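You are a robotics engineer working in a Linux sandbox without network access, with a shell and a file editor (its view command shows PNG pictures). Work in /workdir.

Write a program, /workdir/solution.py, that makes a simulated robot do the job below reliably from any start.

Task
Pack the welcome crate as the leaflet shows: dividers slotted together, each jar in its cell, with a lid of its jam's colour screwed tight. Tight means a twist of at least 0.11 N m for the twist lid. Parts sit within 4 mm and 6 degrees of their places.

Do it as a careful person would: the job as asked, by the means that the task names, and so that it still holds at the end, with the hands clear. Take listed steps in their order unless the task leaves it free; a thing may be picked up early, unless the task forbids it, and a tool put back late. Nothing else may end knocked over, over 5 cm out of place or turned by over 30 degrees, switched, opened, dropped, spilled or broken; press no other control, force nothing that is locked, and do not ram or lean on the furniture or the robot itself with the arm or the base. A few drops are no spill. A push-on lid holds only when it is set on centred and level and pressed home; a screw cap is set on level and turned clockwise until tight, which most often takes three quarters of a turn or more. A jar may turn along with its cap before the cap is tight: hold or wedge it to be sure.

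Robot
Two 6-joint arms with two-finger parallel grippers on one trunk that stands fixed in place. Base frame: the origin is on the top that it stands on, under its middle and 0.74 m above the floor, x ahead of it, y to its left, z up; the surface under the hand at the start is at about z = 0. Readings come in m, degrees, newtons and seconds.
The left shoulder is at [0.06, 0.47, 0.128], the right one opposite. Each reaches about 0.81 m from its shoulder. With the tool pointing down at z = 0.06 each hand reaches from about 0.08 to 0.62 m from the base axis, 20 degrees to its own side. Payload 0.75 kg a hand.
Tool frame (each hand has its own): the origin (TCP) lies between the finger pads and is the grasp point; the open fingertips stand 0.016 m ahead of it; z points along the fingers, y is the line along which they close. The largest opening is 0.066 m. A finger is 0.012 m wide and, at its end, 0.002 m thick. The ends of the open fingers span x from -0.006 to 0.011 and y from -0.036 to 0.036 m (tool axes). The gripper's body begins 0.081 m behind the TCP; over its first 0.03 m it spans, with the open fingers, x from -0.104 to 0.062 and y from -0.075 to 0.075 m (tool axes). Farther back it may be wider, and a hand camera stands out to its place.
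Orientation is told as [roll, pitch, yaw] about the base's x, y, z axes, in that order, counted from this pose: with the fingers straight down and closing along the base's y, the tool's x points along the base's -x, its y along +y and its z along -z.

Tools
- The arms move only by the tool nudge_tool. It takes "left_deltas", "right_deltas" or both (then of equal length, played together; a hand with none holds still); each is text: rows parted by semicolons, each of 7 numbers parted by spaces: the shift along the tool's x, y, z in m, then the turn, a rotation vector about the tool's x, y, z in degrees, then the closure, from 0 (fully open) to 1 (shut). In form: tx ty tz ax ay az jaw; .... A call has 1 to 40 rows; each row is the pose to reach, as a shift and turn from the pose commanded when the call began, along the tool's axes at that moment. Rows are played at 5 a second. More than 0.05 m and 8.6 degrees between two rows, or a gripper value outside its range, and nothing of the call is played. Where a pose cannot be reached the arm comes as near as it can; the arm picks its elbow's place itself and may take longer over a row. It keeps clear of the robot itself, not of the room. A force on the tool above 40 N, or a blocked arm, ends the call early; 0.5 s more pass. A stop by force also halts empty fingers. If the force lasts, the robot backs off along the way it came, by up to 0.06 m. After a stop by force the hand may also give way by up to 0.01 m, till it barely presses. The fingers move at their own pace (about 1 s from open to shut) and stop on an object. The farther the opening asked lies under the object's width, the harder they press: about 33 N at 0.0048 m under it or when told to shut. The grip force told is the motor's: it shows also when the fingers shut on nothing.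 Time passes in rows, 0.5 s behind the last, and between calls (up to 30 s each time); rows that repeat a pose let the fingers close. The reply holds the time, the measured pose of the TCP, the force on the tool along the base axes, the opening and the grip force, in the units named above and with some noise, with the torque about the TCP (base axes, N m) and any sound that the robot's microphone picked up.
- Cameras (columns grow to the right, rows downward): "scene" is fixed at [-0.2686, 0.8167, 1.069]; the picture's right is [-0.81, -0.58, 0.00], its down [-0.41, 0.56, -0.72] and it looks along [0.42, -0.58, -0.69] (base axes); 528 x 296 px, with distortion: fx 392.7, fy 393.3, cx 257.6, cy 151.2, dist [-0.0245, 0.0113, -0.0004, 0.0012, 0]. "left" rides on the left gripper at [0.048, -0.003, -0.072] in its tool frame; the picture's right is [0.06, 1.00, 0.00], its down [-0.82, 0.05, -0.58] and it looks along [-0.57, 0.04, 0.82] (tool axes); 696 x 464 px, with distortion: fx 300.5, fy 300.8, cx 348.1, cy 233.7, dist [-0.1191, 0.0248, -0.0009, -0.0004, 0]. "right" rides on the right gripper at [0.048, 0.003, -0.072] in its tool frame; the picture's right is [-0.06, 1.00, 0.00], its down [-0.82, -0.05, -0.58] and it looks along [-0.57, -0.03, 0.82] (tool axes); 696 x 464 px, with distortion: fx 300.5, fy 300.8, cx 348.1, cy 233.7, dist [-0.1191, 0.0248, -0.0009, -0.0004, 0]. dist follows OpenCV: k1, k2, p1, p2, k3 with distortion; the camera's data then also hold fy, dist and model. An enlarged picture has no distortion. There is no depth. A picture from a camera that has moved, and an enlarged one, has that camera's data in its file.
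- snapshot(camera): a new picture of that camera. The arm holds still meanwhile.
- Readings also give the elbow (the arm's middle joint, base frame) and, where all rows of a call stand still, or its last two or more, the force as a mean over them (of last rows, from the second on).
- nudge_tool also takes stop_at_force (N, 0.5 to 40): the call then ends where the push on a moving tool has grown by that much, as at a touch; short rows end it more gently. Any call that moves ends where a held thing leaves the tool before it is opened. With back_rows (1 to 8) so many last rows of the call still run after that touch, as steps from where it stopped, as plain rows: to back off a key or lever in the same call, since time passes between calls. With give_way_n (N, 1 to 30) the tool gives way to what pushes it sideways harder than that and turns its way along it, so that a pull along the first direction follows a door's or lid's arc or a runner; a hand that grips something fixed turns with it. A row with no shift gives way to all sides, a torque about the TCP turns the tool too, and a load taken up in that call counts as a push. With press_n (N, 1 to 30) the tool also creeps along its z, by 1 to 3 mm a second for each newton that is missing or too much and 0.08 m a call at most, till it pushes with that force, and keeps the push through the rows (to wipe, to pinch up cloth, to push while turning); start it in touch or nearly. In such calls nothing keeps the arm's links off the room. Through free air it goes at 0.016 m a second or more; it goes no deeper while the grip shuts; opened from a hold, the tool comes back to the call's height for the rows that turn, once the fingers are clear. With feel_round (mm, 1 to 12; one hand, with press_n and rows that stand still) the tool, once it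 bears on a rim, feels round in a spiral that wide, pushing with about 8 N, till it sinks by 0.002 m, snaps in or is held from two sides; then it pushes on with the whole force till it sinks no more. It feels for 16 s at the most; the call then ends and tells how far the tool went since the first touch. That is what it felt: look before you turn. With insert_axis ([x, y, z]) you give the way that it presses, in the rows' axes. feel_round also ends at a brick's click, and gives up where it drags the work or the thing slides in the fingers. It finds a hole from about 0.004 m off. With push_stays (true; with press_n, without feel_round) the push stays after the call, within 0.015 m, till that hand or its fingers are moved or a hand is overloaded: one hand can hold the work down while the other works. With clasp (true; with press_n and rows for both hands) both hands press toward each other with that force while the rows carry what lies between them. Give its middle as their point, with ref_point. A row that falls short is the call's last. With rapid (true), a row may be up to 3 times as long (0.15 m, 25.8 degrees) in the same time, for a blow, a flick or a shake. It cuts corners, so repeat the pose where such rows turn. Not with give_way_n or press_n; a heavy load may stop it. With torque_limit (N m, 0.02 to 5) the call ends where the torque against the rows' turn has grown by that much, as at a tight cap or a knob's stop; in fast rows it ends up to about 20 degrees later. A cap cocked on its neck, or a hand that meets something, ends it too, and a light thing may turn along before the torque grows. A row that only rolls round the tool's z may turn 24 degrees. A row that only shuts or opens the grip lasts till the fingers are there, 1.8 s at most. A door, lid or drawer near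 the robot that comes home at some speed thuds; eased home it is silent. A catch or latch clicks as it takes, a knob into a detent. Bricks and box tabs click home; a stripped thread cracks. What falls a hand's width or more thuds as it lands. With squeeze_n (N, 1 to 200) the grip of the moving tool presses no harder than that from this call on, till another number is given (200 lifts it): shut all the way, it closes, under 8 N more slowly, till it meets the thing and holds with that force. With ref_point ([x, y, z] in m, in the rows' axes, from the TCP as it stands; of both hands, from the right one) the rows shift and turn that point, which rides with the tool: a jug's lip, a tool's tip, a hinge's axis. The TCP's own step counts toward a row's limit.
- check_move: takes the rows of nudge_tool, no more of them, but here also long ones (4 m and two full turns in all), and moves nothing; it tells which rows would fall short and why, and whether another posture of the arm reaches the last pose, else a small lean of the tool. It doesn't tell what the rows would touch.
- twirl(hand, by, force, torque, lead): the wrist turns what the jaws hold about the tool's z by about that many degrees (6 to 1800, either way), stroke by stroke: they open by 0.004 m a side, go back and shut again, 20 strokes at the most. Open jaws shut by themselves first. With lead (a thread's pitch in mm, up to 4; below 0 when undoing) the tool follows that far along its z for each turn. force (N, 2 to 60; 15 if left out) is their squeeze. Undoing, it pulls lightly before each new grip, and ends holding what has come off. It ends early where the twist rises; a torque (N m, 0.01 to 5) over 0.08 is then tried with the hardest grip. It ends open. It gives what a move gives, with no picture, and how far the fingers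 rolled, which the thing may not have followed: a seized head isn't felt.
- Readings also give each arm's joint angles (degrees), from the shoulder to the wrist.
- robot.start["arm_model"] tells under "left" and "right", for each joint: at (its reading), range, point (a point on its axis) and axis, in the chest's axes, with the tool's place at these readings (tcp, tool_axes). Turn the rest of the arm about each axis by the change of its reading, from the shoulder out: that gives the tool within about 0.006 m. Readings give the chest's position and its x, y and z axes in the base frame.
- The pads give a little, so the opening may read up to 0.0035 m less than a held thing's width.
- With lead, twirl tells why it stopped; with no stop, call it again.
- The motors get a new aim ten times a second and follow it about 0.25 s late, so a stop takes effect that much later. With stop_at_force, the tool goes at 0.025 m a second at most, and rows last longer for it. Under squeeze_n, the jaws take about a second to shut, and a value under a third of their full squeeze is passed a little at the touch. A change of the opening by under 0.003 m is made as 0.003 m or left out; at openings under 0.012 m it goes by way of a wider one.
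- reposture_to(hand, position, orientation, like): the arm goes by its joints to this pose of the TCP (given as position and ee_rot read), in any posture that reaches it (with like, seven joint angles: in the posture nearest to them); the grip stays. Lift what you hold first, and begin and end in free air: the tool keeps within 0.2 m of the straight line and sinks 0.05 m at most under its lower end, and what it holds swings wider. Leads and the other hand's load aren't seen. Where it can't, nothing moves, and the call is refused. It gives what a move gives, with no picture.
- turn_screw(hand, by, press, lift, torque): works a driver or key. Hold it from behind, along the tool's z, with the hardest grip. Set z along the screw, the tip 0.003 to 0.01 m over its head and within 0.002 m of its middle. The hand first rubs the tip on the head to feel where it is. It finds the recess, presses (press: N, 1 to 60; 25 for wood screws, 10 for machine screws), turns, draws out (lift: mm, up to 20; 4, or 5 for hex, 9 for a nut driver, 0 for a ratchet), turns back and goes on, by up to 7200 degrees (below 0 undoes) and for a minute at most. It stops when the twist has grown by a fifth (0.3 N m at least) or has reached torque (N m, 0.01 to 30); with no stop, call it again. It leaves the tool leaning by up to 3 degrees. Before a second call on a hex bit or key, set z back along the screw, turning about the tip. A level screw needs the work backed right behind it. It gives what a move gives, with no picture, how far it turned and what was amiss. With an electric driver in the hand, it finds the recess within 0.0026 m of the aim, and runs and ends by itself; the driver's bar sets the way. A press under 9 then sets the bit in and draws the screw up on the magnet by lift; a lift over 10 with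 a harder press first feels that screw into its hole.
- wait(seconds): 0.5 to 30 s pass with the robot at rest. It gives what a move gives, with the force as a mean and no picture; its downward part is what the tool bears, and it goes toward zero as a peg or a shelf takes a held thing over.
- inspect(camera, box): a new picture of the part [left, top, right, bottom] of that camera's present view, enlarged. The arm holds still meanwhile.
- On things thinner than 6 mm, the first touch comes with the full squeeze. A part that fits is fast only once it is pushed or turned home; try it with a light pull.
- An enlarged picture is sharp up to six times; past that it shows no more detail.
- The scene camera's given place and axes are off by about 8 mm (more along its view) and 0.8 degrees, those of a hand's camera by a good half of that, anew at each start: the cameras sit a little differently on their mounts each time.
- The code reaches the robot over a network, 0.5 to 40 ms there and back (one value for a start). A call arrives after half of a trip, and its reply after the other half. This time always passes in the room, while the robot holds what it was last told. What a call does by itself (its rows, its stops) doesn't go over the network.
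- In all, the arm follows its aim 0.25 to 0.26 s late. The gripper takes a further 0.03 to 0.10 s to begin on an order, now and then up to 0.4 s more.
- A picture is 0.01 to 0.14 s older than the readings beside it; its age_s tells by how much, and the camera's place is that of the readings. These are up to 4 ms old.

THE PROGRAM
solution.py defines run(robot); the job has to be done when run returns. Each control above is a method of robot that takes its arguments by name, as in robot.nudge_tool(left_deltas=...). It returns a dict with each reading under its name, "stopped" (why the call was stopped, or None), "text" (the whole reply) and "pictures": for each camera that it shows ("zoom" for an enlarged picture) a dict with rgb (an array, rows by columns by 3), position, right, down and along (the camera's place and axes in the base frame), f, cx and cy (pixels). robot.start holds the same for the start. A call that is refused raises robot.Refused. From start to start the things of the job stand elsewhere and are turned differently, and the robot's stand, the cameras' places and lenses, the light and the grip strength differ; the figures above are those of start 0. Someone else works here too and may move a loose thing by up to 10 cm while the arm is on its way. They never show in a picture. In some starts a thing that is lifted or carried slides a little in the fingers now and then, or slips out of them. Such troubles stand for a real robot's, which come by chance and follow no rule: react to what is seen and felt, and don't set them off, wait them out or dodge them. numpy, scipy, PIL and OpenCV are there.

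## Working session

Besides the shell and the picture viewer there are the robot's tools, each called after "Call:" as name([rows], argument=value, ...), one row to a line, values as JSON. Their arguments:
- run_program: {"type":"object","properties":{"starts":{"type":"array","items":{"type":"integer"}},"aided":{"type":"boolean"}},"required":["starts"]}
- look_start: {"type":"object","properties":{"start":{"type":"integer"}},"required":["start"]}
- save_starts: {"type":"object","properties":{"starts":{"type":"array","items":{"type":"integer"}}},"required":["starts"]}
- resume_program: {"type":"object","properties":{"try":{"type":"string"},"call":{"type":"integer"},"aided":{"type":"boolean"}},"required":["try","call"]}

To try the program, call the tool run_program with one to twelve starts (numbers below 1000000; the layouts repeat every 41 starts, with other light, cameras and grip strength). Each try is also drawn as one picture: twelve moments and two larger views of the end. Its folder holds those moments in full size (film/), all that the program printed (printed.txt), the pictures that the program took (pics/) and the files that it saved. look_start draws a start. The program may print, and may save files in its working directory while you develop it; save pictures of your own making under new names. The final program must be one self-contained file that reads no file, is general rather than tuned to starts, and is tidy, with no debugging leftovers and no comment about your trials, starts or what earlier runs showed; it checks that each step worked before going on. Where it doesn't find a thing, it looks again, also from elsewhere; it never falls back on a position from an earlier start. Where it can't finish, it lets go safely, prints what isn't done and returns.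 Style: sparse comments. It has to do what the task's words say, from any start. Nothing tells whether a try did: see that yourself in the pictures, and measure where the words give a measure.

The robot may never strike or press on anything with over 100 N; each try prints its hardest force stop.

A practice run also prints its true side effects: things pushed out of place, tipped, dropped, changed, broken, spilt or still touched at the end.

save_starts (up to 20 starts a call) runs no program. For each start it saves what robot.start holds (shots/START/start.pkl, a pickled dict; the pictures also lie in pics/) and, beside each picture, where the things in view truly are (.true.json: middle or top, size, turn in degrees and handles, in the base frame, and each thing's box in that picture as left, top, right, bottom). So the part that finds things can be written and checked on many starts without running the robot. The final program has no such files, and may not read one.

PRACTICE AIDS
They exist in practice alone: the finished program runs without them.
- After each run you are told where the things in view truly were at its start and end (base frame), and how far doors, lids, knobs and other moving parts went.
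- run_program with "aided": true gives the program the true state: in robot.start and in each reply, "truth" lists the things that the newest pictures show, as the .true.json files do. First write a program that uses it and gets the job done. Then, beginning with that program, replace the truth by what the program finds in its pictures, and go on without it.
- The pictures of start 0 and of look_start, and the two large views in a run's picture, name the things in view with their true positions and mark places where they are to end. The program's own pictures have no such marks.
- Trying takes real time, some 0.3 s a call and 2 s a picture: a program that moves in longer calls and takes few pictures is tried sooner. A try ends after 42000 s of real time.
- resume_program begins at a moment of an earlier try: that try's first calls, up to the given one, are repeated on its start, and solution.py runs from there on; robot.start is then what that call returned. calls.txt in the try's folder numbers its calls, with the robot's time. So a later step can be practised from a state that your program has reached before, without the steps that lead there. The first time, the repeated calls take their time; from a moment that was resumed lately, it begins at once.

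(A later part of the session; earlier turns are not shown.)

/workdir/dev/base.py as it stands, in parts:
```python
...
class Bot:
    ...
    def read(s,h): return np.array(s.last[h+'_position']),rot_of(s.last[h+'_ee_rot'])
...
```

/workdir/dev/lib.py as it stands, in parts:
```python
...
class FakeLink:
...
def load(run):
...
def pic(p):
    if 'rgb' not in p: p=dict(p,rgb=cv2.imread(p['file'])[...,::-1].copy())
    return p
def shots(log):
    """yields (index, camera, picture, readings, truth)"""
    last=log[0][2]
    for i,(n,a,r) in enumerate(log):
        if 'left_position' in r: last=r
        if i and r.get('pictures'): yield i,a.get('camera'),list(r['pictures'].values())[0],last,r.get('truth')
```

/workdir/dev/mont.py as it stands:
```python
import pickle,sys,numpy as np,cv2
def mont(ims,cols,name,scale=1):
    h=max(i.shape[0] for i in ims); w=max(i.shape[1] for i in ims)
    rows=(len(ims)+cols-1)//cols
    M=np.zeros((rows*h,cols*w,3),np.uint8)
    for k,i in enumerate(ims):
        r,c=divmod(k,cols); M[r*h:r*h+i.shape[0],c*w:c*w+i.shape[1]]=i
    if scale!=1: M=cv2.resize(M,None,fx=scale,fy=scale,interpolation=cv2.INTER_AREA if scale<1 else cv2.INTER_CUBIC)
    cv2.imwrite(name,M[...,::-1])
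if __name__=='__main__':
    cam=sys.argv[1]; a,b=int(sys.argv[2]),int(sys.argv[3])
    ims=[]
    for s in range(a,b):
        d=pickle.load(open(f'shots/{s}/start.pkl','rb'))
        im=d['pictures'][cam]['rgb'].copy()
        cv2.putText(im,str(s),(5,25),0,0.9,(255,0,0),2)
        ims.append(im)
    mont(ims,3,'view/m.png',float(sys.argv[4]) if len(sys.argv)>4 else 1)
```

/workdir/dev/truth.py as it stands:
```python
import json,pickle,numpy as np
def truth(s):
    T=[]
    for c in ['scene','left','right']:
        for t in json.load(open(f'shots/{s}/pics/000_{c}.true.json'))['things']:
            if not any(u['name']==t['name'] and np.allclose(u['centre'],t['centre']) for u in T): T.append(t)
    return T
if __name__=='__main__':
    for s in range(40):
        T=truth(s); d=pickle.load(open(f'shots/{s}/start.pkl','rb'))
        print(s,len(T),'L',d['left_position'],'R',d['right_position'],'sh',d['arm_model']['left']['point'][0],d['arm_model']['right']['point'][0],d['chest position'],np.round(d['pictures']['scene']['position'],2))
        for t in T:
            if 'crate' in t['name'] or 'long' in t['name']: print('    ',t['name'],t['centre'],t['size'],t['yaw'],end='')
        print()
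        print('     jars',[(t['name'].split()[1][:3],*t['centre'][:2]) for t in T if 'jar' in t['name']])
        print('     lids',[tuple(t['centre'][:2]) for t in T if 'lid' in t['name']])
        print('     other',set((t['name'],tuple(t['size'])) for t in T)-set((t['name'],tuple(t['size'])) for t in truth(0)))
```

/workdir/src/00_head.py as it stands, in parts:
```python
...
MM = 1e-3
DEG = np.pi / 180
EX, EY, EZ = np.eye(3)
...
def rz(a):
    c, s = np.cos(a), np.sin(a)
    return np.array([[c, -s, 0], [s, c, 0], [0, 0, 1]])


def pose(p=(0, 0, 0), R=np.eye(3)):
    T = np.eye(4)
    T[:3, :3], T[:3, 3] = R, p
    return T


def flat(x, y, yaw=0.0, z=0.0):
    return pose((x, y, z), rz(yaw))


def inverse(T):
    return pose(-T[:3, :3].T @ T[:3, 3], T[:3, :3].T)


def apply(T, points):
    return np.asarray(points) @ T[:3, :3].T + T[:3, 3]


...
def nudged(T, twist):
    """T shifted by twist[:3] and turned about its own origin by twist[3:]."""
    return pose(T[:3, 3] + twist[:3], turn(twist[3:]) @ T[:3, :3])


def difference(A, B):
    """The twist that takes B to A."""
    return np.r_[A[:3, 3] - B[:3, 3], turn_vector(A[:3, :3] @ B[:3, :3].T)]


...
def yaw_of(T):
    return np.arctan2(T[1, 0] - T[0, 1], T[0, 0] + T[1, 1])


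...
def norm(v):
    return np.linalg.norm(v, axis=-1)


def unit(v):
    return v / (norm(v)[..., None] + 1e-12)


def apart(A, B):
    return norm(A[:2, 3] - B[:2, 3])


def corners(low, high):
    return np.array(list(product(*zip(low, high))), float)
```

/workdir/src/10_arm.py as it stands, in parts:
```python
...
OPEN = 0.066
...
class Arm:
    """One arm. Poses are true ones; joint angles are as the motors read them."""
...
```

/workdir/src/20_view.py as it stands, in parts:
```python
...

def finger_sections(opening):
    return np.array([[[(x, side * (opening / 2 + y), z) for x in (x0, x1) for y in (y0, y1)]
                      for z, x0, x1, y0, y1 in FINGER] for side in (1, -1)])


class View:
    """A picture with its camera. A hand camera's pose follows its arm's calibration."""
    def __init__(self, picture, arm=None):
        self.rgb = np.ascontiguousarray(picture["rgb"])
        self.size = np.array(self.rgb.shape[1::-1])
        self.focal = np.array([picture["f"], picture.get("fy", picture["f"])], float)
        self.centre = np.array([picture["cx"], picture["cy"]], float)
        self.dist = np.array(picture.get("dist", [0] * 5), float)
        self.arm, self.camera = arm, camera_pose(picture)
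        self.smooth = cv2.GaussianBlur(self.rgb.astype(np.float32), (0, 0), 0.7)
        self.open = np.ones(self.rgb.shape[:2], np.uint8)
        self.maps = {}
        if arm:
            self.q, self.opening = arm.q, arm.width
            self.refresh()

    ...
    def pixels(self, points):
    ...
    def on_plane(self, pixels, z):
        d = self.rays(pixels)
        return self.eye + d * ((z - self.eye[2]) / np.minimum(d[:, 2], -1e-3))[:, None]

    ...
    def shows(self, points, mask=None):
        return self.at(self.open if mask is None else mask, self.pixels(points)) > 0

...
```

```bash
cd /workdir/dev && cat > c2.py <<'E'
from lib import *
ims=[]
rng=np.random.default_rng(int(sys.argv[2]))
for run in sorted(glob.glob('/workdir/runs/010_*')):
    for i,c,p,last,tr in list(shots(load(run)))[1:]:
        v=View(dict(p,rgb=np.zeros((4,4,3),np.uint8)))
        for t in tr:
            if sys.argv[1] in t['name']:
                u=v.pixels(np.array(t['centre'])); d=norm(v.eye-t['centre'])
                if 60<u[0]<636 and 50<u[1]<170 and d<float(sys.argv[3]): ims.append((p,u,300*max(t['size'])/d*.95))
print(len(ims)); out=[]
for k in rng.permutation(len(ims))[:24]:
    p,u,h=ims[k]
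    M=np.array([[130/h,0,130-130/h*u[0]],[0,130/h,130-130/h*u[1]]])
    out.append(cv2.warpAffine(pic(p)['rgb'],M,(260,260),flags=cv2.INTER_CUBIC))
mont(out,6,'/workdir/view/m.png')
E
python c2.py jar 0 .42
```

```text
124
```

View /workdir/view/m.png

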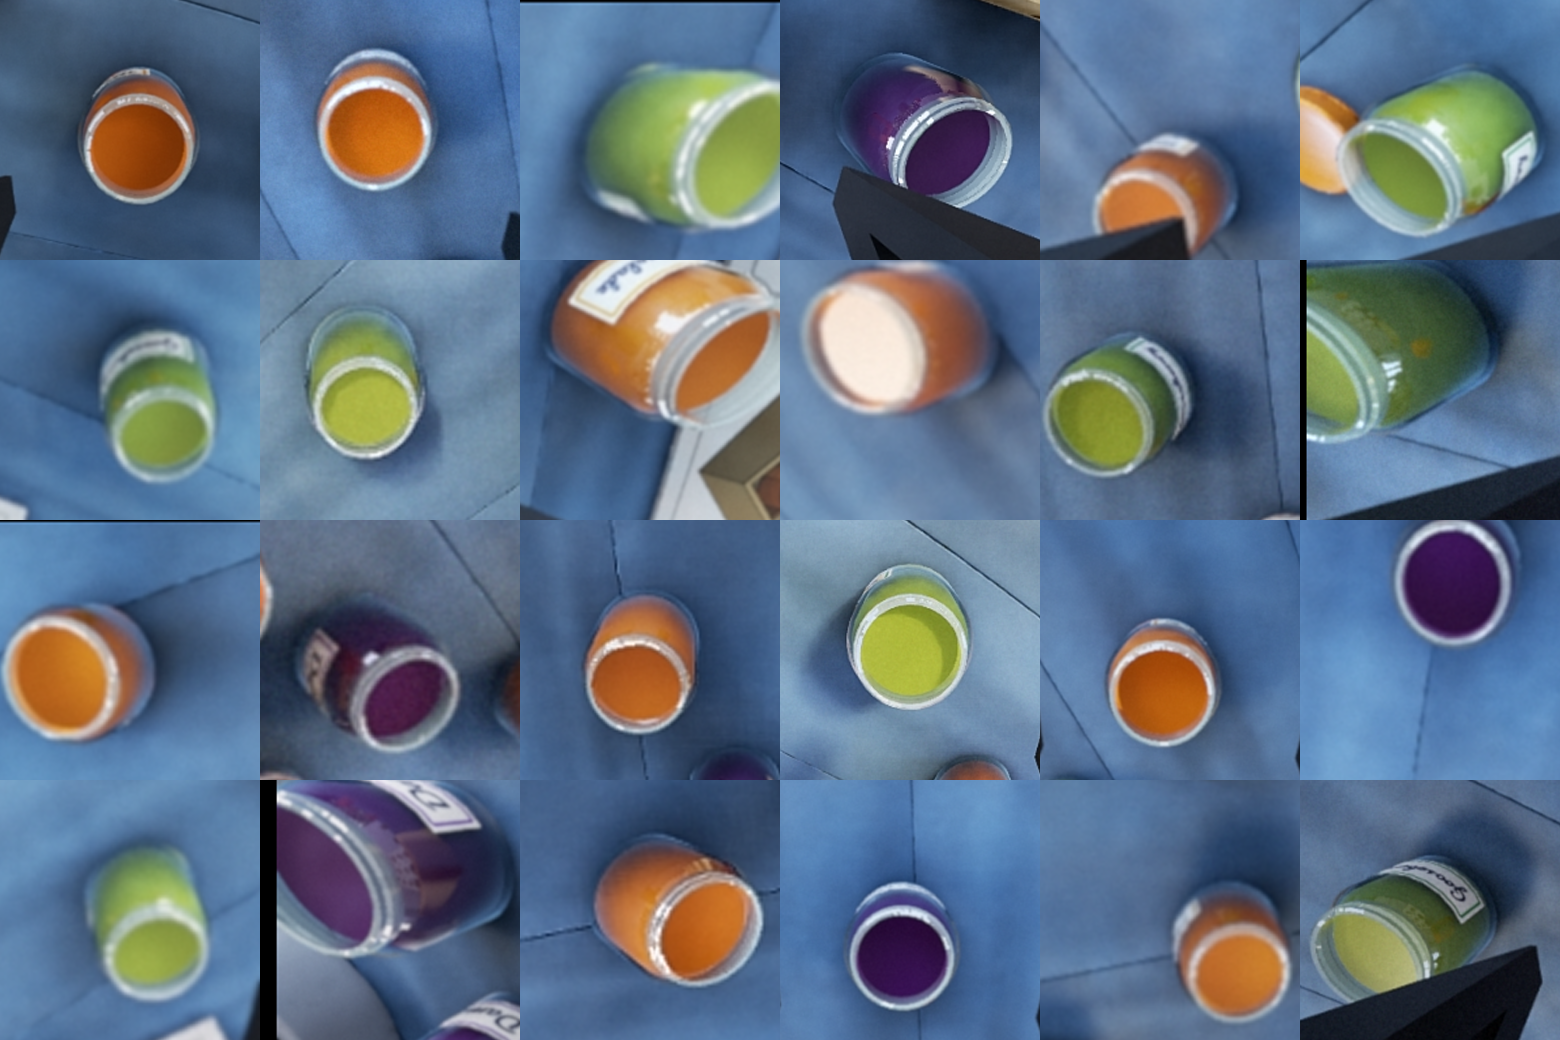

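```bash
cd /workdir/dev && cat > c3.py <<'E'
from lib import *
out=[]
for run in sorted(glob.glob('/workdir/runs/010_*'))[:4]:
    log=load(run); S=list(shots(log)); link=FakeLink(log[0][2])
    for cam in('left','right'):
        a=Arm(link,cam); P=[pic(p)['rgb'] for i,c,p,last,tr in S if c==cam][:6]
        m=np.max(P,0); v=View(log[0][2]['pictures'][cam],a)
        for side in(-1,1):
            u=v.pixels(apply(v.hand,[.0085,side*.033,.016])); h=45
            M=np.array([[190/h,0,190-190/h*u[0]],[0,190/h,150-190/h*u[1]]])
            im=cv2.warpAffine(np.clip((m/255)**.6*255,0,255).astype(np.uint8),M,(380,380),flags=cv2.INTER_CUBIC)
            for p in finger_sections(.066)[0 if side>0 else 1][:2].reshape(-1,3):
                cv2.circle(im,tuple((M@np.r_[v.pixels(apply(v.hand,p)),1]).round().astype(int)),2,(255,0,0),-1)
            out.append(im)
        print(a.mount[:3,3]*1000,v.focal,v.centre)
mont(out,4,'/workdir/view/m.png',.9)
from truth import truth
import os; os.chdir('/workdir')
for s in range(40):
    print(s,[(t['centre'],t['yaw']) for t in truth(s) if 'leaf' in t['name']],end=' ')
print([t for t in truth(0) if 'leaf' in t['name'] or 'stand' in t['name']])
E
python c3.py
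```

```text
[ 46.7   -2.68 -71.7 ] [300.5 300.8] [348.1 233.7]
[ 47.84   2.48 -72.13] [300.5 300.8] [348.1 233.7]
[ 46.57  -2.49 -71.2 ] [300.5 300.8] [348.1 233.7]
[ 47.63   2.7  -71.91] [300.5 300.8] [348.1 233.7]
[ 46.39  -2.61 -71.42] [300.5 300.8] [348.1 233.7]
[ 47.93   2.3  -71.9 ] [300.5 300.8] [348.1 233.7]
[ 46.59  -2.93 -71.31] [300.5 300.8] [348.1 233.7]
[ 47.85   2.55 -72.13] [300.5 300.8] [348.1 233.7]
0 [] 1 [] 2 [] 3 [] 4 [] 5 [] 6 [] 7 [] 8 [] 9 [] 10 [] 11 [] 12 [] 13 [] 14 [] 15 [] 16 [] 17 [] 18 [] 19 [] 20 [] 21 [] 22 [] 23 [] 24 [] 25 [] 26 [] 27 [] 28 [] 29 [] 30 [] 31 [] 32 [] 33 [] 34 [] 35 [] 36 [] 37 [] 38 [] 39 [([0.653, 0.054, 0.133], -86.0)] []
```

View /workdir/view/m.png

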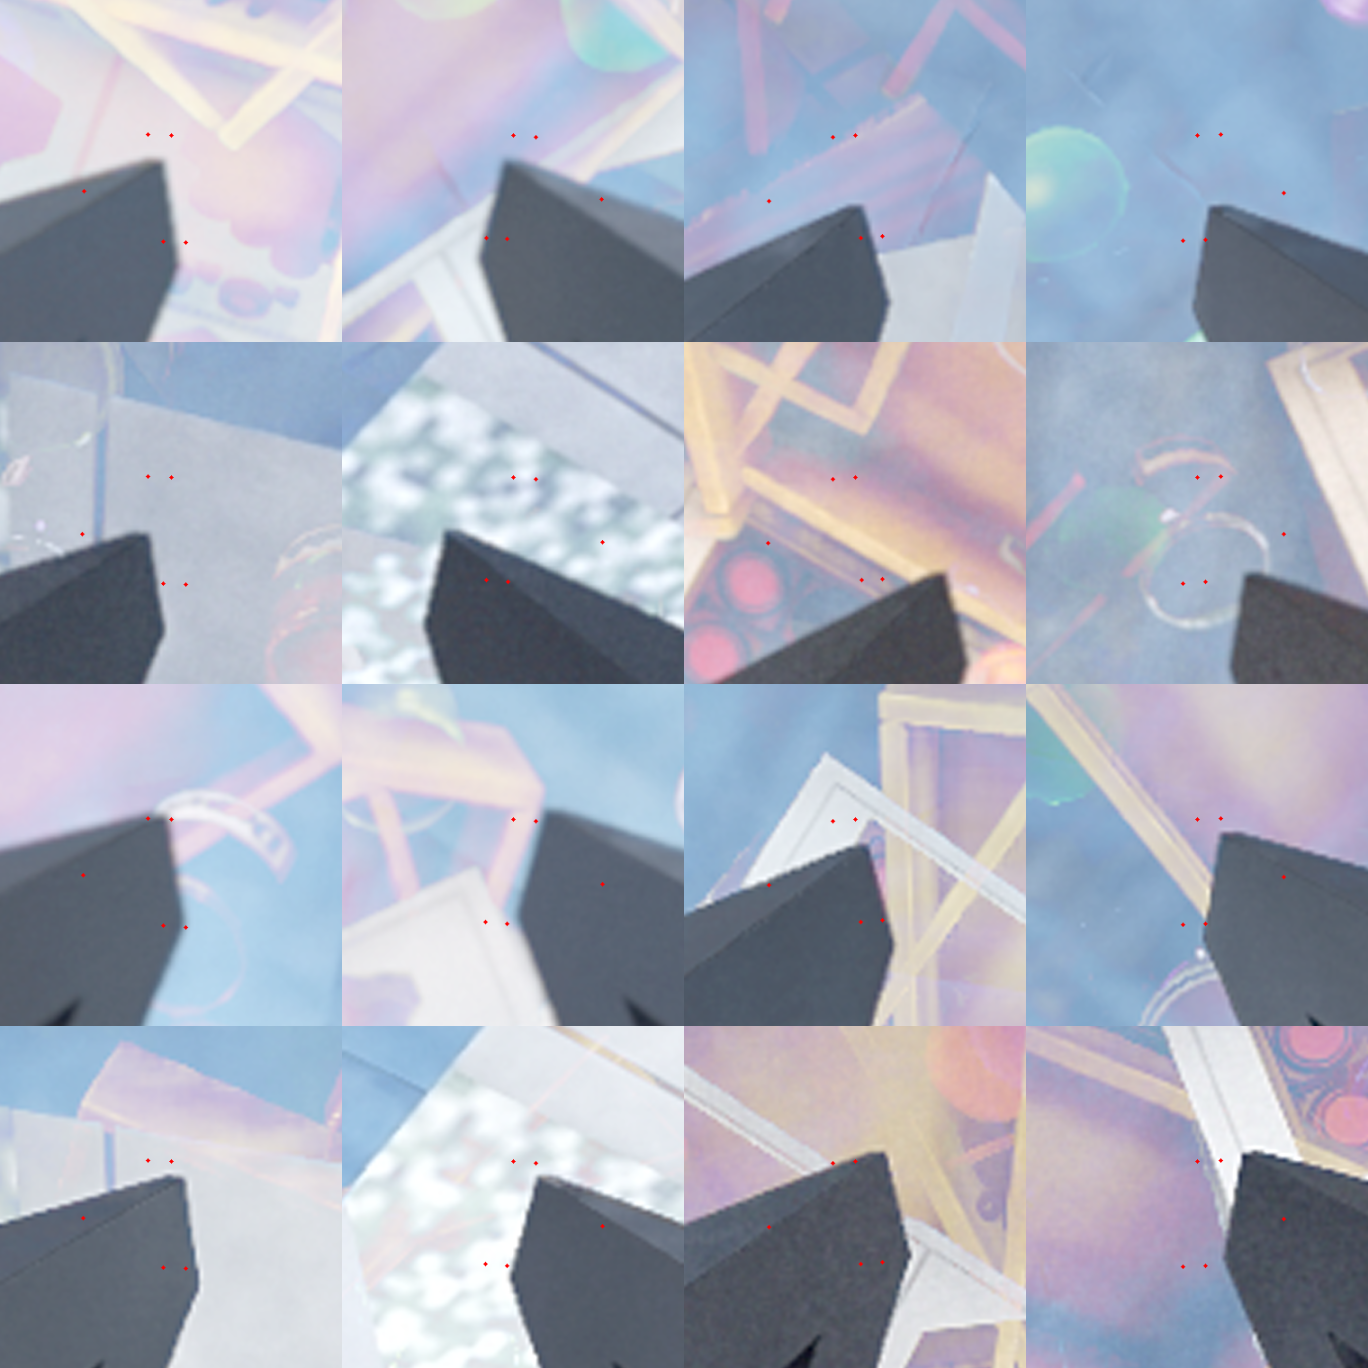

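```bash
cd /workdir && python - <<'E'
s=open('src/20_view.py').read()
s=s.replace('''def finger_sections(opening):''','''# Hue from, hue to, least saturation, least brightness, and a typical colour.
COLOURS = {"table": (195, 235, .2, .12, (60, 100, 150)),
           "damson": (245, 315, .3, .08, (125, 60, 175)),
           "gooseberry": (56, 172, .26, .12, (50, 150, 70)),
           "marmalade": (8, 46, .45, .3, (225, 125, 40)),
           "wood": (12, 52, .14, .18, (190, 160, 110)),
           "brown": (8, 34, .35, .13, (130, 80, 40))}
JAMS = ("damson", "gooseberry", "marmalade")


def ramp(x, middle, width):
    return np.clip((x - middle) / width + 0.5, 0, 1)


def finger_sections(opening):''')
s=s.replace('''        self.maps = {}
''','''        self.hsv = cv2.cvtColor(self.smooth / 255, cv2.COLOR_RGB2HSV)
''')
s+='''
    def likeness(self, name, pixels=None):
        """How well the picture has the named look, from 0 to 1."""
        hsv = self.hsv if pixels is None else self.at(self.hsv, pixels)
        hue, saturation, value = np.moveaxis(hsv, -1, 0)
        if name == "glass":
            return ramp(-saturation, -0.36, 0.2) * ramp(value, 0.3, 0.15)
        if name.startswith("not "):
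            return 1 - self.likeness(name[4:], pixels)
        low, high, least, darkest, _ = COLOURS[name]
        return (ramp(hue, low, 6) * ramp(-hue, -high, 6) * ramp(saturation, least, 0.12)
                * ramp(value, darkest, 0.08))

    def contrast(self, name, pixels):
        """A measure, linear in the picture, that steps up where the named thing begins."""
        rgb = self.at(self.smooth, pixels)
        if name == "rim":
            return -rgb.min(-1)
        if name == "dark":
            return -rgb.mean(-1)
        table, colour = unit(np.array(COLOURS["table"][4])), np.array(COLOURS[name][4])
        return rgb @ unit(colour - table * (colour @ table))
'''
open('src/20_view.py','w').write(s)
E
cat > src/30_shapes.py <<'E'


# ---------------------------------------------------------------- shapes

CRATE_HALF, CRATE_HEIGHT, WALL = np.array([98, 67]) * MM, 46 * MM, 8 * MM
PITCH = 62 * MM
LONG, SHORT, THICK, DIVIDER_HEIGHT = 179 * MM, 117 * MM, 6 * MM, 38 * MM
RACK_PITCH, RACK_TOP = 40 * MM, 19 * MM
JAR_RADIUS, JAR_HEIGHT, MOUTH, NECK, JAM_LEVEL = 26 * MM, 66 * MM, 18.7 * MM, 20.4 * MM, 52 * MM
LID_RADIUS, LID_HEIGHT = 24.5 * MM, 12 * MM


def ring(radius, z, count=48):
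    """Points on a level circle, with the directions along it."""
    a = np.arange(count) * 2 * np.pi / count
    c, s, zero = np.cos(a), np.sin(a), np.zeros(count)
    return np.c_[radius * c, radius * s, zero + z], np.c_[-s, c, zero]


def segment(a, b, step):
    a, b = np.asarray(a, float), np.asarray(b, float)
    count = max(int(norm(b - a) / step), 2)
    t = (np.arange(count)[:, None] + 1) / (count + 1)
    return a + (b - a) * t, np.tile(unit(b - a), (count, 1))


def joined(parts):
    return [np.concatenate(arrays) for arrays in zip(*parts)]


def box_edges(low, high, step):
    c = corners(low, high)
    return joined(segment(c[i], c[i | bit], step) for i in range(8) for bit in (1, 2, 4) if not i & bit)


def silhouette(points, along, hull, eye):
    """The edge points that bound a convex body as seen from eye, with their outward directions."""
    normal = unit(np.cross(along, points - eye))
    side = normal @ (hull - eye).T
    low, high = side.min(1), side.max(1)
    keep = np.minimum(-low, high) < 0.03 * MM
    return points[keep], along[keep], (normal * np.sign(-low - high)[:, None])[keep]


def through_box(eye, points, low, high):
    """Where the lines from eye (at 0) to the points (at 1) enter a box; inf where they miss it."""
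    d = points - eye + 1e-12
    a, b = (low - eye) / d, (high - eye) / d
    enter, leave = np.minimum(a, b).max(-1), np.maximum(a, b).min(-1)
    return np.where(enter < leave, enter, np.inf)


def level_with(eye, points, z):
    return eye + (points - eye) * ((z - eye[2]) / (points[:, 2] - eye[2]))[:, None]


class Lid:
    kind, ground, level, size, grain, period = "lid", "table", 8 * MM, 45 * MM, 1 * MM, 0
    inward, outward = (2, 5, 10, 16), (3, 5, 7)

    def __init__(self, colour):
        self.colour = self.edge = colour
        self.edges = joined([ring(LID_RADIUS, 1 * MM), ring(24 * MM, 10.8 * MM), ring(22.8 * MM, LID_HEIGHT)])

    def outline(self, eye):
        return silhouette(*self.edges, self.edges[0], eye)


class Jar:
    """An open jar, known by the patch of jam inside its bright rim."""
    kind, ground, level, size, grain, period = "jar", "glass", 62 * MM, 35 * MM, 1 * MM, 0
    inward, outward, edge = (1.5, 4, 8), (1, 2), "rim"

    def __init__(self, colour):
        self.colour = colour

    def outline(self, eye):
        parts = []
        for z, other in ((JAR_HEIGHT, JAM_LEVEL), (JAM_LEVEL, JAR_HEIGHT)):
            points, along = ring(MOUTH, z, 64)
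            keep = norm(level_with(eye, points, other)[:, :2]) < MOUTH
            parts.append((points[keep], along[keep], np.cross(along, EZ)[keep]))
        return joined(parts)


class Crate:
    kind, ground, level, size, grain, period = "crate", "not wood", 30 * MM, 170 * MM, 3 * MM, np.pi
    inward, outward, colour, edge = (4, 9, 18), (5, 10, 15), "wood", "wood"
    low, high = np.r_[-CRATE_HALF, 0], np.r_[CRATE_HALF, CRATE_HEIGHT]

    def __init__(self):
        self.edges = box_edges(self.low, self.high, 4 * MM)

    def outline(self, eye):
        return silhouette(*self.edges, corners(self.low, self.high), eye)


class Rack:
    """The stand with the dividers that are still in it; the long one is at +y."""
    kind, ground, level, size, grain, period = "rack", "not brown", 40 * MM, 150 * MM, 2 * MM, 2 * np.pi
    inward, outward, colour, edge = (2, 4), (4, 7), "brown", "brown"

    def __init__(self):
        self.holds = {1: LONG, 0: SHORT, -1: SHORT}

    def boxes(self):
        return [(np.array([-length / 2, slot * RACK_PITCH - THICK / 2, RACK_TOP]),
                 np.array([length / 2, slot * RACK_PITCH + THICK / 2, WALL + DIVIDER_HEIGHT]))
                for slot, length in self.holds.items()]

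    def outline(self, eye):
        points, along, out = joined(silhouette(*box_edges(*box, 3 * MM), corners(*box), eye)
                                    for box in self.boxes())
        keep = points[:, 2] > RACK_TOP + 2 * MM
        for box in self.boxes():
            keep &= np.isinf(through_box(eye, points + out * 2 * MM, *box))
        return points[keep], along[keep], out[keep]


class Fingers:
    """The ends of the open fingers, in the tool frame."""
    kind, edge, period = "fingers", "dark", 2 * np.pi

    def outline(self, eye):
        parts = []
        for finger in finger_sections(OPEN):
            tip, above = finger[:2]
            for a, b in ((tip[0], tip[2]), (tip[3], above[3]), (tip[0], above[0])):
                points, along = segment(a, b, 1 * MM)
                normal = unit(np.cross(along, points - eye))
                parts.append((points, along, normal * np.sign(normal @ (a - finger[:2].mean((0, 1))))[:, None]))
        return joined(parts)
E
cat > src/40_finding.py <<'E'


# ---------------------------------------------------------------- finding things

STANDING = np.array([10 * MM, 10 * MM, 6 * MM, 2 * DEG, 2 * DEG, 6 * DEG])
SIGHTING_FLOOR = np.array([.25 * MM] * 3 + [.12 * DEG] * 3 + [0.4])
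PIXEL_NOISE = 0.7


class Sighting:
    """A shape fitted to the edges of one picture, starting from a guess with some spread."""

    def __init__(self, view, shape, guess, spread, reach, start=None, clear=None):
        self.shape, self.arm, self.q = shape, view.arm, view.q
        self.pose = guess if start is None else start
        self.seen = self.agrees = 0.0
        scale = view.focal[0] / norm(guess[:3, 3] - view.eye)
        reach = max(reach * scale, 3)
        mask = view.open if clear is None else view.open & clear
        for reach in [*np.geomspace(reach, 2.5, int(np.log2(reach)) + 1), 2.5]:
            if not self.find_edges(view, reach, mask):
                self.agrees = 0.0
                return
            for _ in range(3):
                J, miss = self.misses(view)
                weight = 1 / (1 + (miss / max(0.6, reach / 4)) ** 2) / PIXEL_NOISE ** 2
                pull = difference(self.pose, guess) / spread ** 2
                normal = J.T @ (J * weight[:, None]) + np.diag(spread ** -2.0)
                self.pose = nudged(self.pose, -np.linalg.solve(normal, J.T @ (weight * miss) + pull))
        J, miss = self.misses(view)
        self.agrees = np.sum(np.abs(miss) < max(1.0, 0.5 * MM * scale)) / self.tried
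        self.doubt = np.sqrt(np.diag(np.linalg.inv(normal)))
        self.relative = inverse(view.camera) @ self.pose
        R = np.linalg.qr(np.c_[J, np.ones(len(J)), miss] * np.sqrt(weight)[:, None], "r")[:7]
        noise = np.linalg.cholesky(np.eye(7) + R[:, :7] * SIGHTING_FLOOR ** 2 @ R[:, :7].T)
        R = np.linalg.solve(noise, R)
        self.gain, self.rest = R[:, :6], R[:, 7]

    def find_edges(self, view, reach, mask):
        points, along, out = self.shape.outline(apply(inverse(self.pose), view.eye))
        if len(points) < 10:
            return False
        at, ahead, outside = (view.pixels(apply(self.pose, points + d * 1e-4)) for d in (0, along, out))
        tangent = unit(ahead - at)
        normal = tangent[:, ::-1] * [-1, 1]
        normal *= np.sign((normal * (outside - at)).sum(1))[:, None]
        steps = np.arange(-reach - 1, reach + 1.01, 0.5)
        lines = at[:, None] + normal[:, None] * steps[:, None]
        visible = view.at(mask, lines) > 0
        profile = sum(view.contrast(self.shape.edge, lines + tangent[:, None] * d) for d in (-1.2, 0, 1.2)) / 3
        fall = (profile[:, :-4] - profile[:, 4:]) * (visible[:, :-4] & visible[:, 4:])
        steps = steps[2:-2]
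        best = np.clip((fall * (1 - 0.4 * (steps / reach) ** 2)).argmax(1), 1, len(steps) - 2)
        rows = np.arange(len(at))
        a, b, c = (fall[rows, best + k] for k in (-1, 0, 1))
        offset = steps[best] + 0.25 * np.clip((c - a) / np.maximum(2 * b - a - c, 1e-6), -2, 2)
        shown = visible[rows, best] & visible[rows, best + 4] & visible[:, len(steps) // 2 + 2]
        self.tried, self.seen = shown.sum(), shown.mean()
        if self.tried < 10:
            return False
        good = shown & (b > max(4, 0.25 * np.median(b[shown])))
        self.points, self.normal = points[good], normal[good]
        self.edges = (at + normal * offset[:, None])[good]
        return good.sum() >= 10

    def misses(self, view):
        """How far the outline lies outside the edges found, and how that follows the pose."""
        points = apply(self.pose, self.points)
        at = view.pixels(points + np.r_[[np.zeros(3)], np.eye(3) * 1e-5][:, None])
        miss = ((at - self.edges) * self.normal).sum(-1)
        slope = (miss[1:] - miss[0]).T / 1e-5
        return np.c_[slope, np.cross(points - self.pose[:3, 3], slope)], miss[0]


def match(view, shape, centre, radius, yaws):
    """The best place of a standing shape near centre, by the colours on both sides of its outline."""
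    inner, outer = int(shape.size / shape.grain), int((shape.size + radius) / shape.grain)
    y, x = np.mgrid[-outer:outer + 1, -outer:outer + 1] * shape.grain
    pixels = view.pixels(np.stack([x + centre[0], y + centre[1], 0 * x + shape.level], -1))
    shown = view.at(view.open, pixels) > 0
    maps = [np.where(shown, view.likeness(name, pixels), 0.3).astype(np.float32)
            for name in (shape.colour, shape.ground)]
    best = 0.0, flat(*centre[:2])
    for yaw in yaws:
        eye = apply(inverse(flat(*centre[:2], yaw)), view.eye)
        points, _, out = shape.outline(eye)
        if len(points) < 10:
            continue
        on, off = (level_with(eye, p, shape.level) @ rz(yaw).T for p in (points, points + out * MM))
        score = 1
        for image, depths in zip(maps, (-np.array(shape.inward), np.array(shape.outward))):
            spots = (on + (off - on) * depths[:, None, None]).reshape(-1, 3) / shape.grain
            spots = np.clip(np.round(spots).astype(int) + inner, 0, 2 * inner)
            kernel = np.zeros((2 * inner + 1,) * 2, np.float32)
            np.add.at(kernel, (spots[:, 1], spots[:, 0]), 1 / len(spots))
            score = score * cv2.matchTemplate(image, kernel, cv2.TM_CCORR)
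        _, top, _, spot = cv2.minMaxLoc(score)
        if top > best[0]:
            best = top, flat(*(centre[:2] + (np.array(spot) - outer + inner) * shape.grain), yaw)
    return best


def in_range(view, point, farthest=0.52, steepest=58 * DEG):
    d = view.eye - point
    return norm(d) < farthest and d[2] > norm(d) * np.cos(steepest)


def round_patches(view, shape):
    """The middles of patches that have a round thing's colour and about its size."""
    depth = cv2.distanceTransform((view.likeness(shape.colour) > 0.5) * view.open, cv2.DIST_L2, 5)
    rows, columns = np.nonzero((depth > 4) & (depth >= cv2.dilate(depth, np.ones((15, 15)))))
    found = []
    if len(rows):
        for point, radius in zip(view.on_plane(np.c_[columns, rows], shape.level), depth[rows, columns]):
            radius *= (point - view.eye) @ view.camera[:3, 2] / view.focal[0]
            if 6 * MM < radius < 36 * MM and in_range(view, point) and all(norm(point - p) > 12 * MM for p in found):
                found.append(point)
    return found


def large_patches(view, shape):
    mask = cv2.morphologyEx((view.likeness(shape.colour) > 0.5) * view.open, cv2.MORPH_CLOSE, np.ones((21, 21)))
    _, _, stats, middles = cv2.connectedComponentsWithStats(mask)
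    found = []
    for area, point in zip(stats[1:, 4], view.on_plane(middles, shape.level)[1:]):
        area = area * ((point - view.eye) @ view.camera[:3, 2] / view.focal[0]) ** 2
        if area > (shape.size / 5) ** 2 and in_range(view, point, 0.58, 62 * DEG):
            found.append(point)
    return found


def on_table(view, T, radius):
    around = apply(flat(*T[:2, 3]), ring(radius, 0)[0])
    shown = view.shows(around)
    return shown.sum() > 8 and view.likeness("table", view.pixels(around))[shown].mean() > 0.3


def sight(view, shape, spread=STANDING):
    """Every thing of this shape that the picture shows standing on the table."""
    found = []
    for point in large_patches(view, shape) if shape.period else round_patches(view, shape):
        if shape.period:
            score, T = match(view, shape, point, 0.075, np.arange(0, shape.period, 7.5 * DEG))
            if score > 0.3:
                score, T = match(view, shape, T[:2, 3], 0.02, yaw_of(T) + np.arange(-6, 7, 2) * DEG)
        else:
            score, T = match(view, shape, point, 0.012, [0])
        if score < 0.4 or not on_table(view, T, shape.size * 0.9 if shape.period else 0.045):
            continue
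        sighting = Sighting(view, shape, T, spread, 3 * shape.grain)
        sighting.score = score
        if sighting.agrees > 0.6 and sighting.seen > 0.5:
            found.append(sighting)
    found.sort(key=lambda s: -s.score * s.agrees)
    return [s for k, s in enumerate(found) if all(apart(s.pose, t.pose) > 0.04 for t in found[:k])]
E
cd dev && cat >> lib.py <<'E'
def overlay(im,v,s,col=(255,0,0)):
    P=s.shape.outline(apply(inverse(s.pose),v.eye))[0]
    for q in v.pixels(apply(s.pose,P)): cv2.circle(im,tuple(np.round(q).astype(int)),0,col,-1)
    return im
E
cat > d1.py <<'E'
from lib import *
import time,collections
shapes=[Crate(),Rack()]+[c(j) for j in JAMS for c in(Lid,Jar)]
tm=collections.Counter()
for run in sys.argv[1:]:
    log=load(run); link=FakeLink(log[0][2]); arms={n:Arm(link,n) for n in('left','right')}; ims=[]
    for i,c,p,last,tr in list(shots(log))[1:]:
        link.last=last; t0=time.time(); v=View(pic(p),arms[c]); tm['view']+=time.time()-t0; im=v.rgb.copy(); o=[]
        for sh in shapes:
            t0=time.time(); F=sight(v,sh); tm[sh.kind]+=time.time()-t0
            for s in F:
                key={'rack':'short'}.get(sh.kind,sh.kind)
                d=min([norm(s.pose[:2,3]-t['centre'][:2]) for t in tr if key in t['name']]+[9])
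                overlay(im,v,s,(255,0,0) if sh.kind!='jar' else (0,0,0)); u=v.pixels(s.pose[:3,3]).astype(int)
                cv2.putText(im,f'{sh.kind} {s.score:.2f} {s.agrees:.2f}',tuple(u-[50,10]),0,.55,(255,255,0),2)
                o.append(f'{sh.kind[0]}{d*1000:.0f}')
        print(i,c[0],*o,end=' | '); ims.append(im)
    print(); mont(ims[:12],3,'/workdir/view/m.png',.8); mont(ims[12:24],3,'/workdir/view/m2.png',.8)
print(tm)
E
python d1.py 010_start2
```

```text
8 l | 11 l l503 j7 | 14 l c4 l204 j8 l452 j9 j12 j9 | 17 l c3 l200 j3 j18 j24 l457 l478 j4 j10 j208 l322 j6 | 20 l c5 l211 j11 l452 j11 j11 | 23 l l195 j8 l452 j8 j15 j10 | 26 l l459 j4 l352 j8 | 29 l l217 j1 l341 | 32 l c7 j4 j8 | 35 l l449 j3 | 38 l l513 j2 | 42 r r19 l9 l6 | 45 r r15 l13 | 48 r c14 j14 l13 j38 | 51 r c14 l317 j12 l15 j14 | 54 r c8 l8 j9 j34 l1 l8 j13 | 57 r l2 l16 j6 l6 l12 l12 j12 | 61 r l6 | 64 r r5 | 67 r r6 | 70 r l6 l5 l6 l9 | 73 r l7 l6 l14 | 76 r l6 | 79 r c17 l6 l7 | 82 r c8 l11 | 85 r l4 l7 | 
Counter({'rack': 11.865847110748291, 'crate': 3.7700648307800293, 'lid': 1.2051877975463867, 'jar': 0.9946446418762207, 'view': 0.4697434902191162})
```

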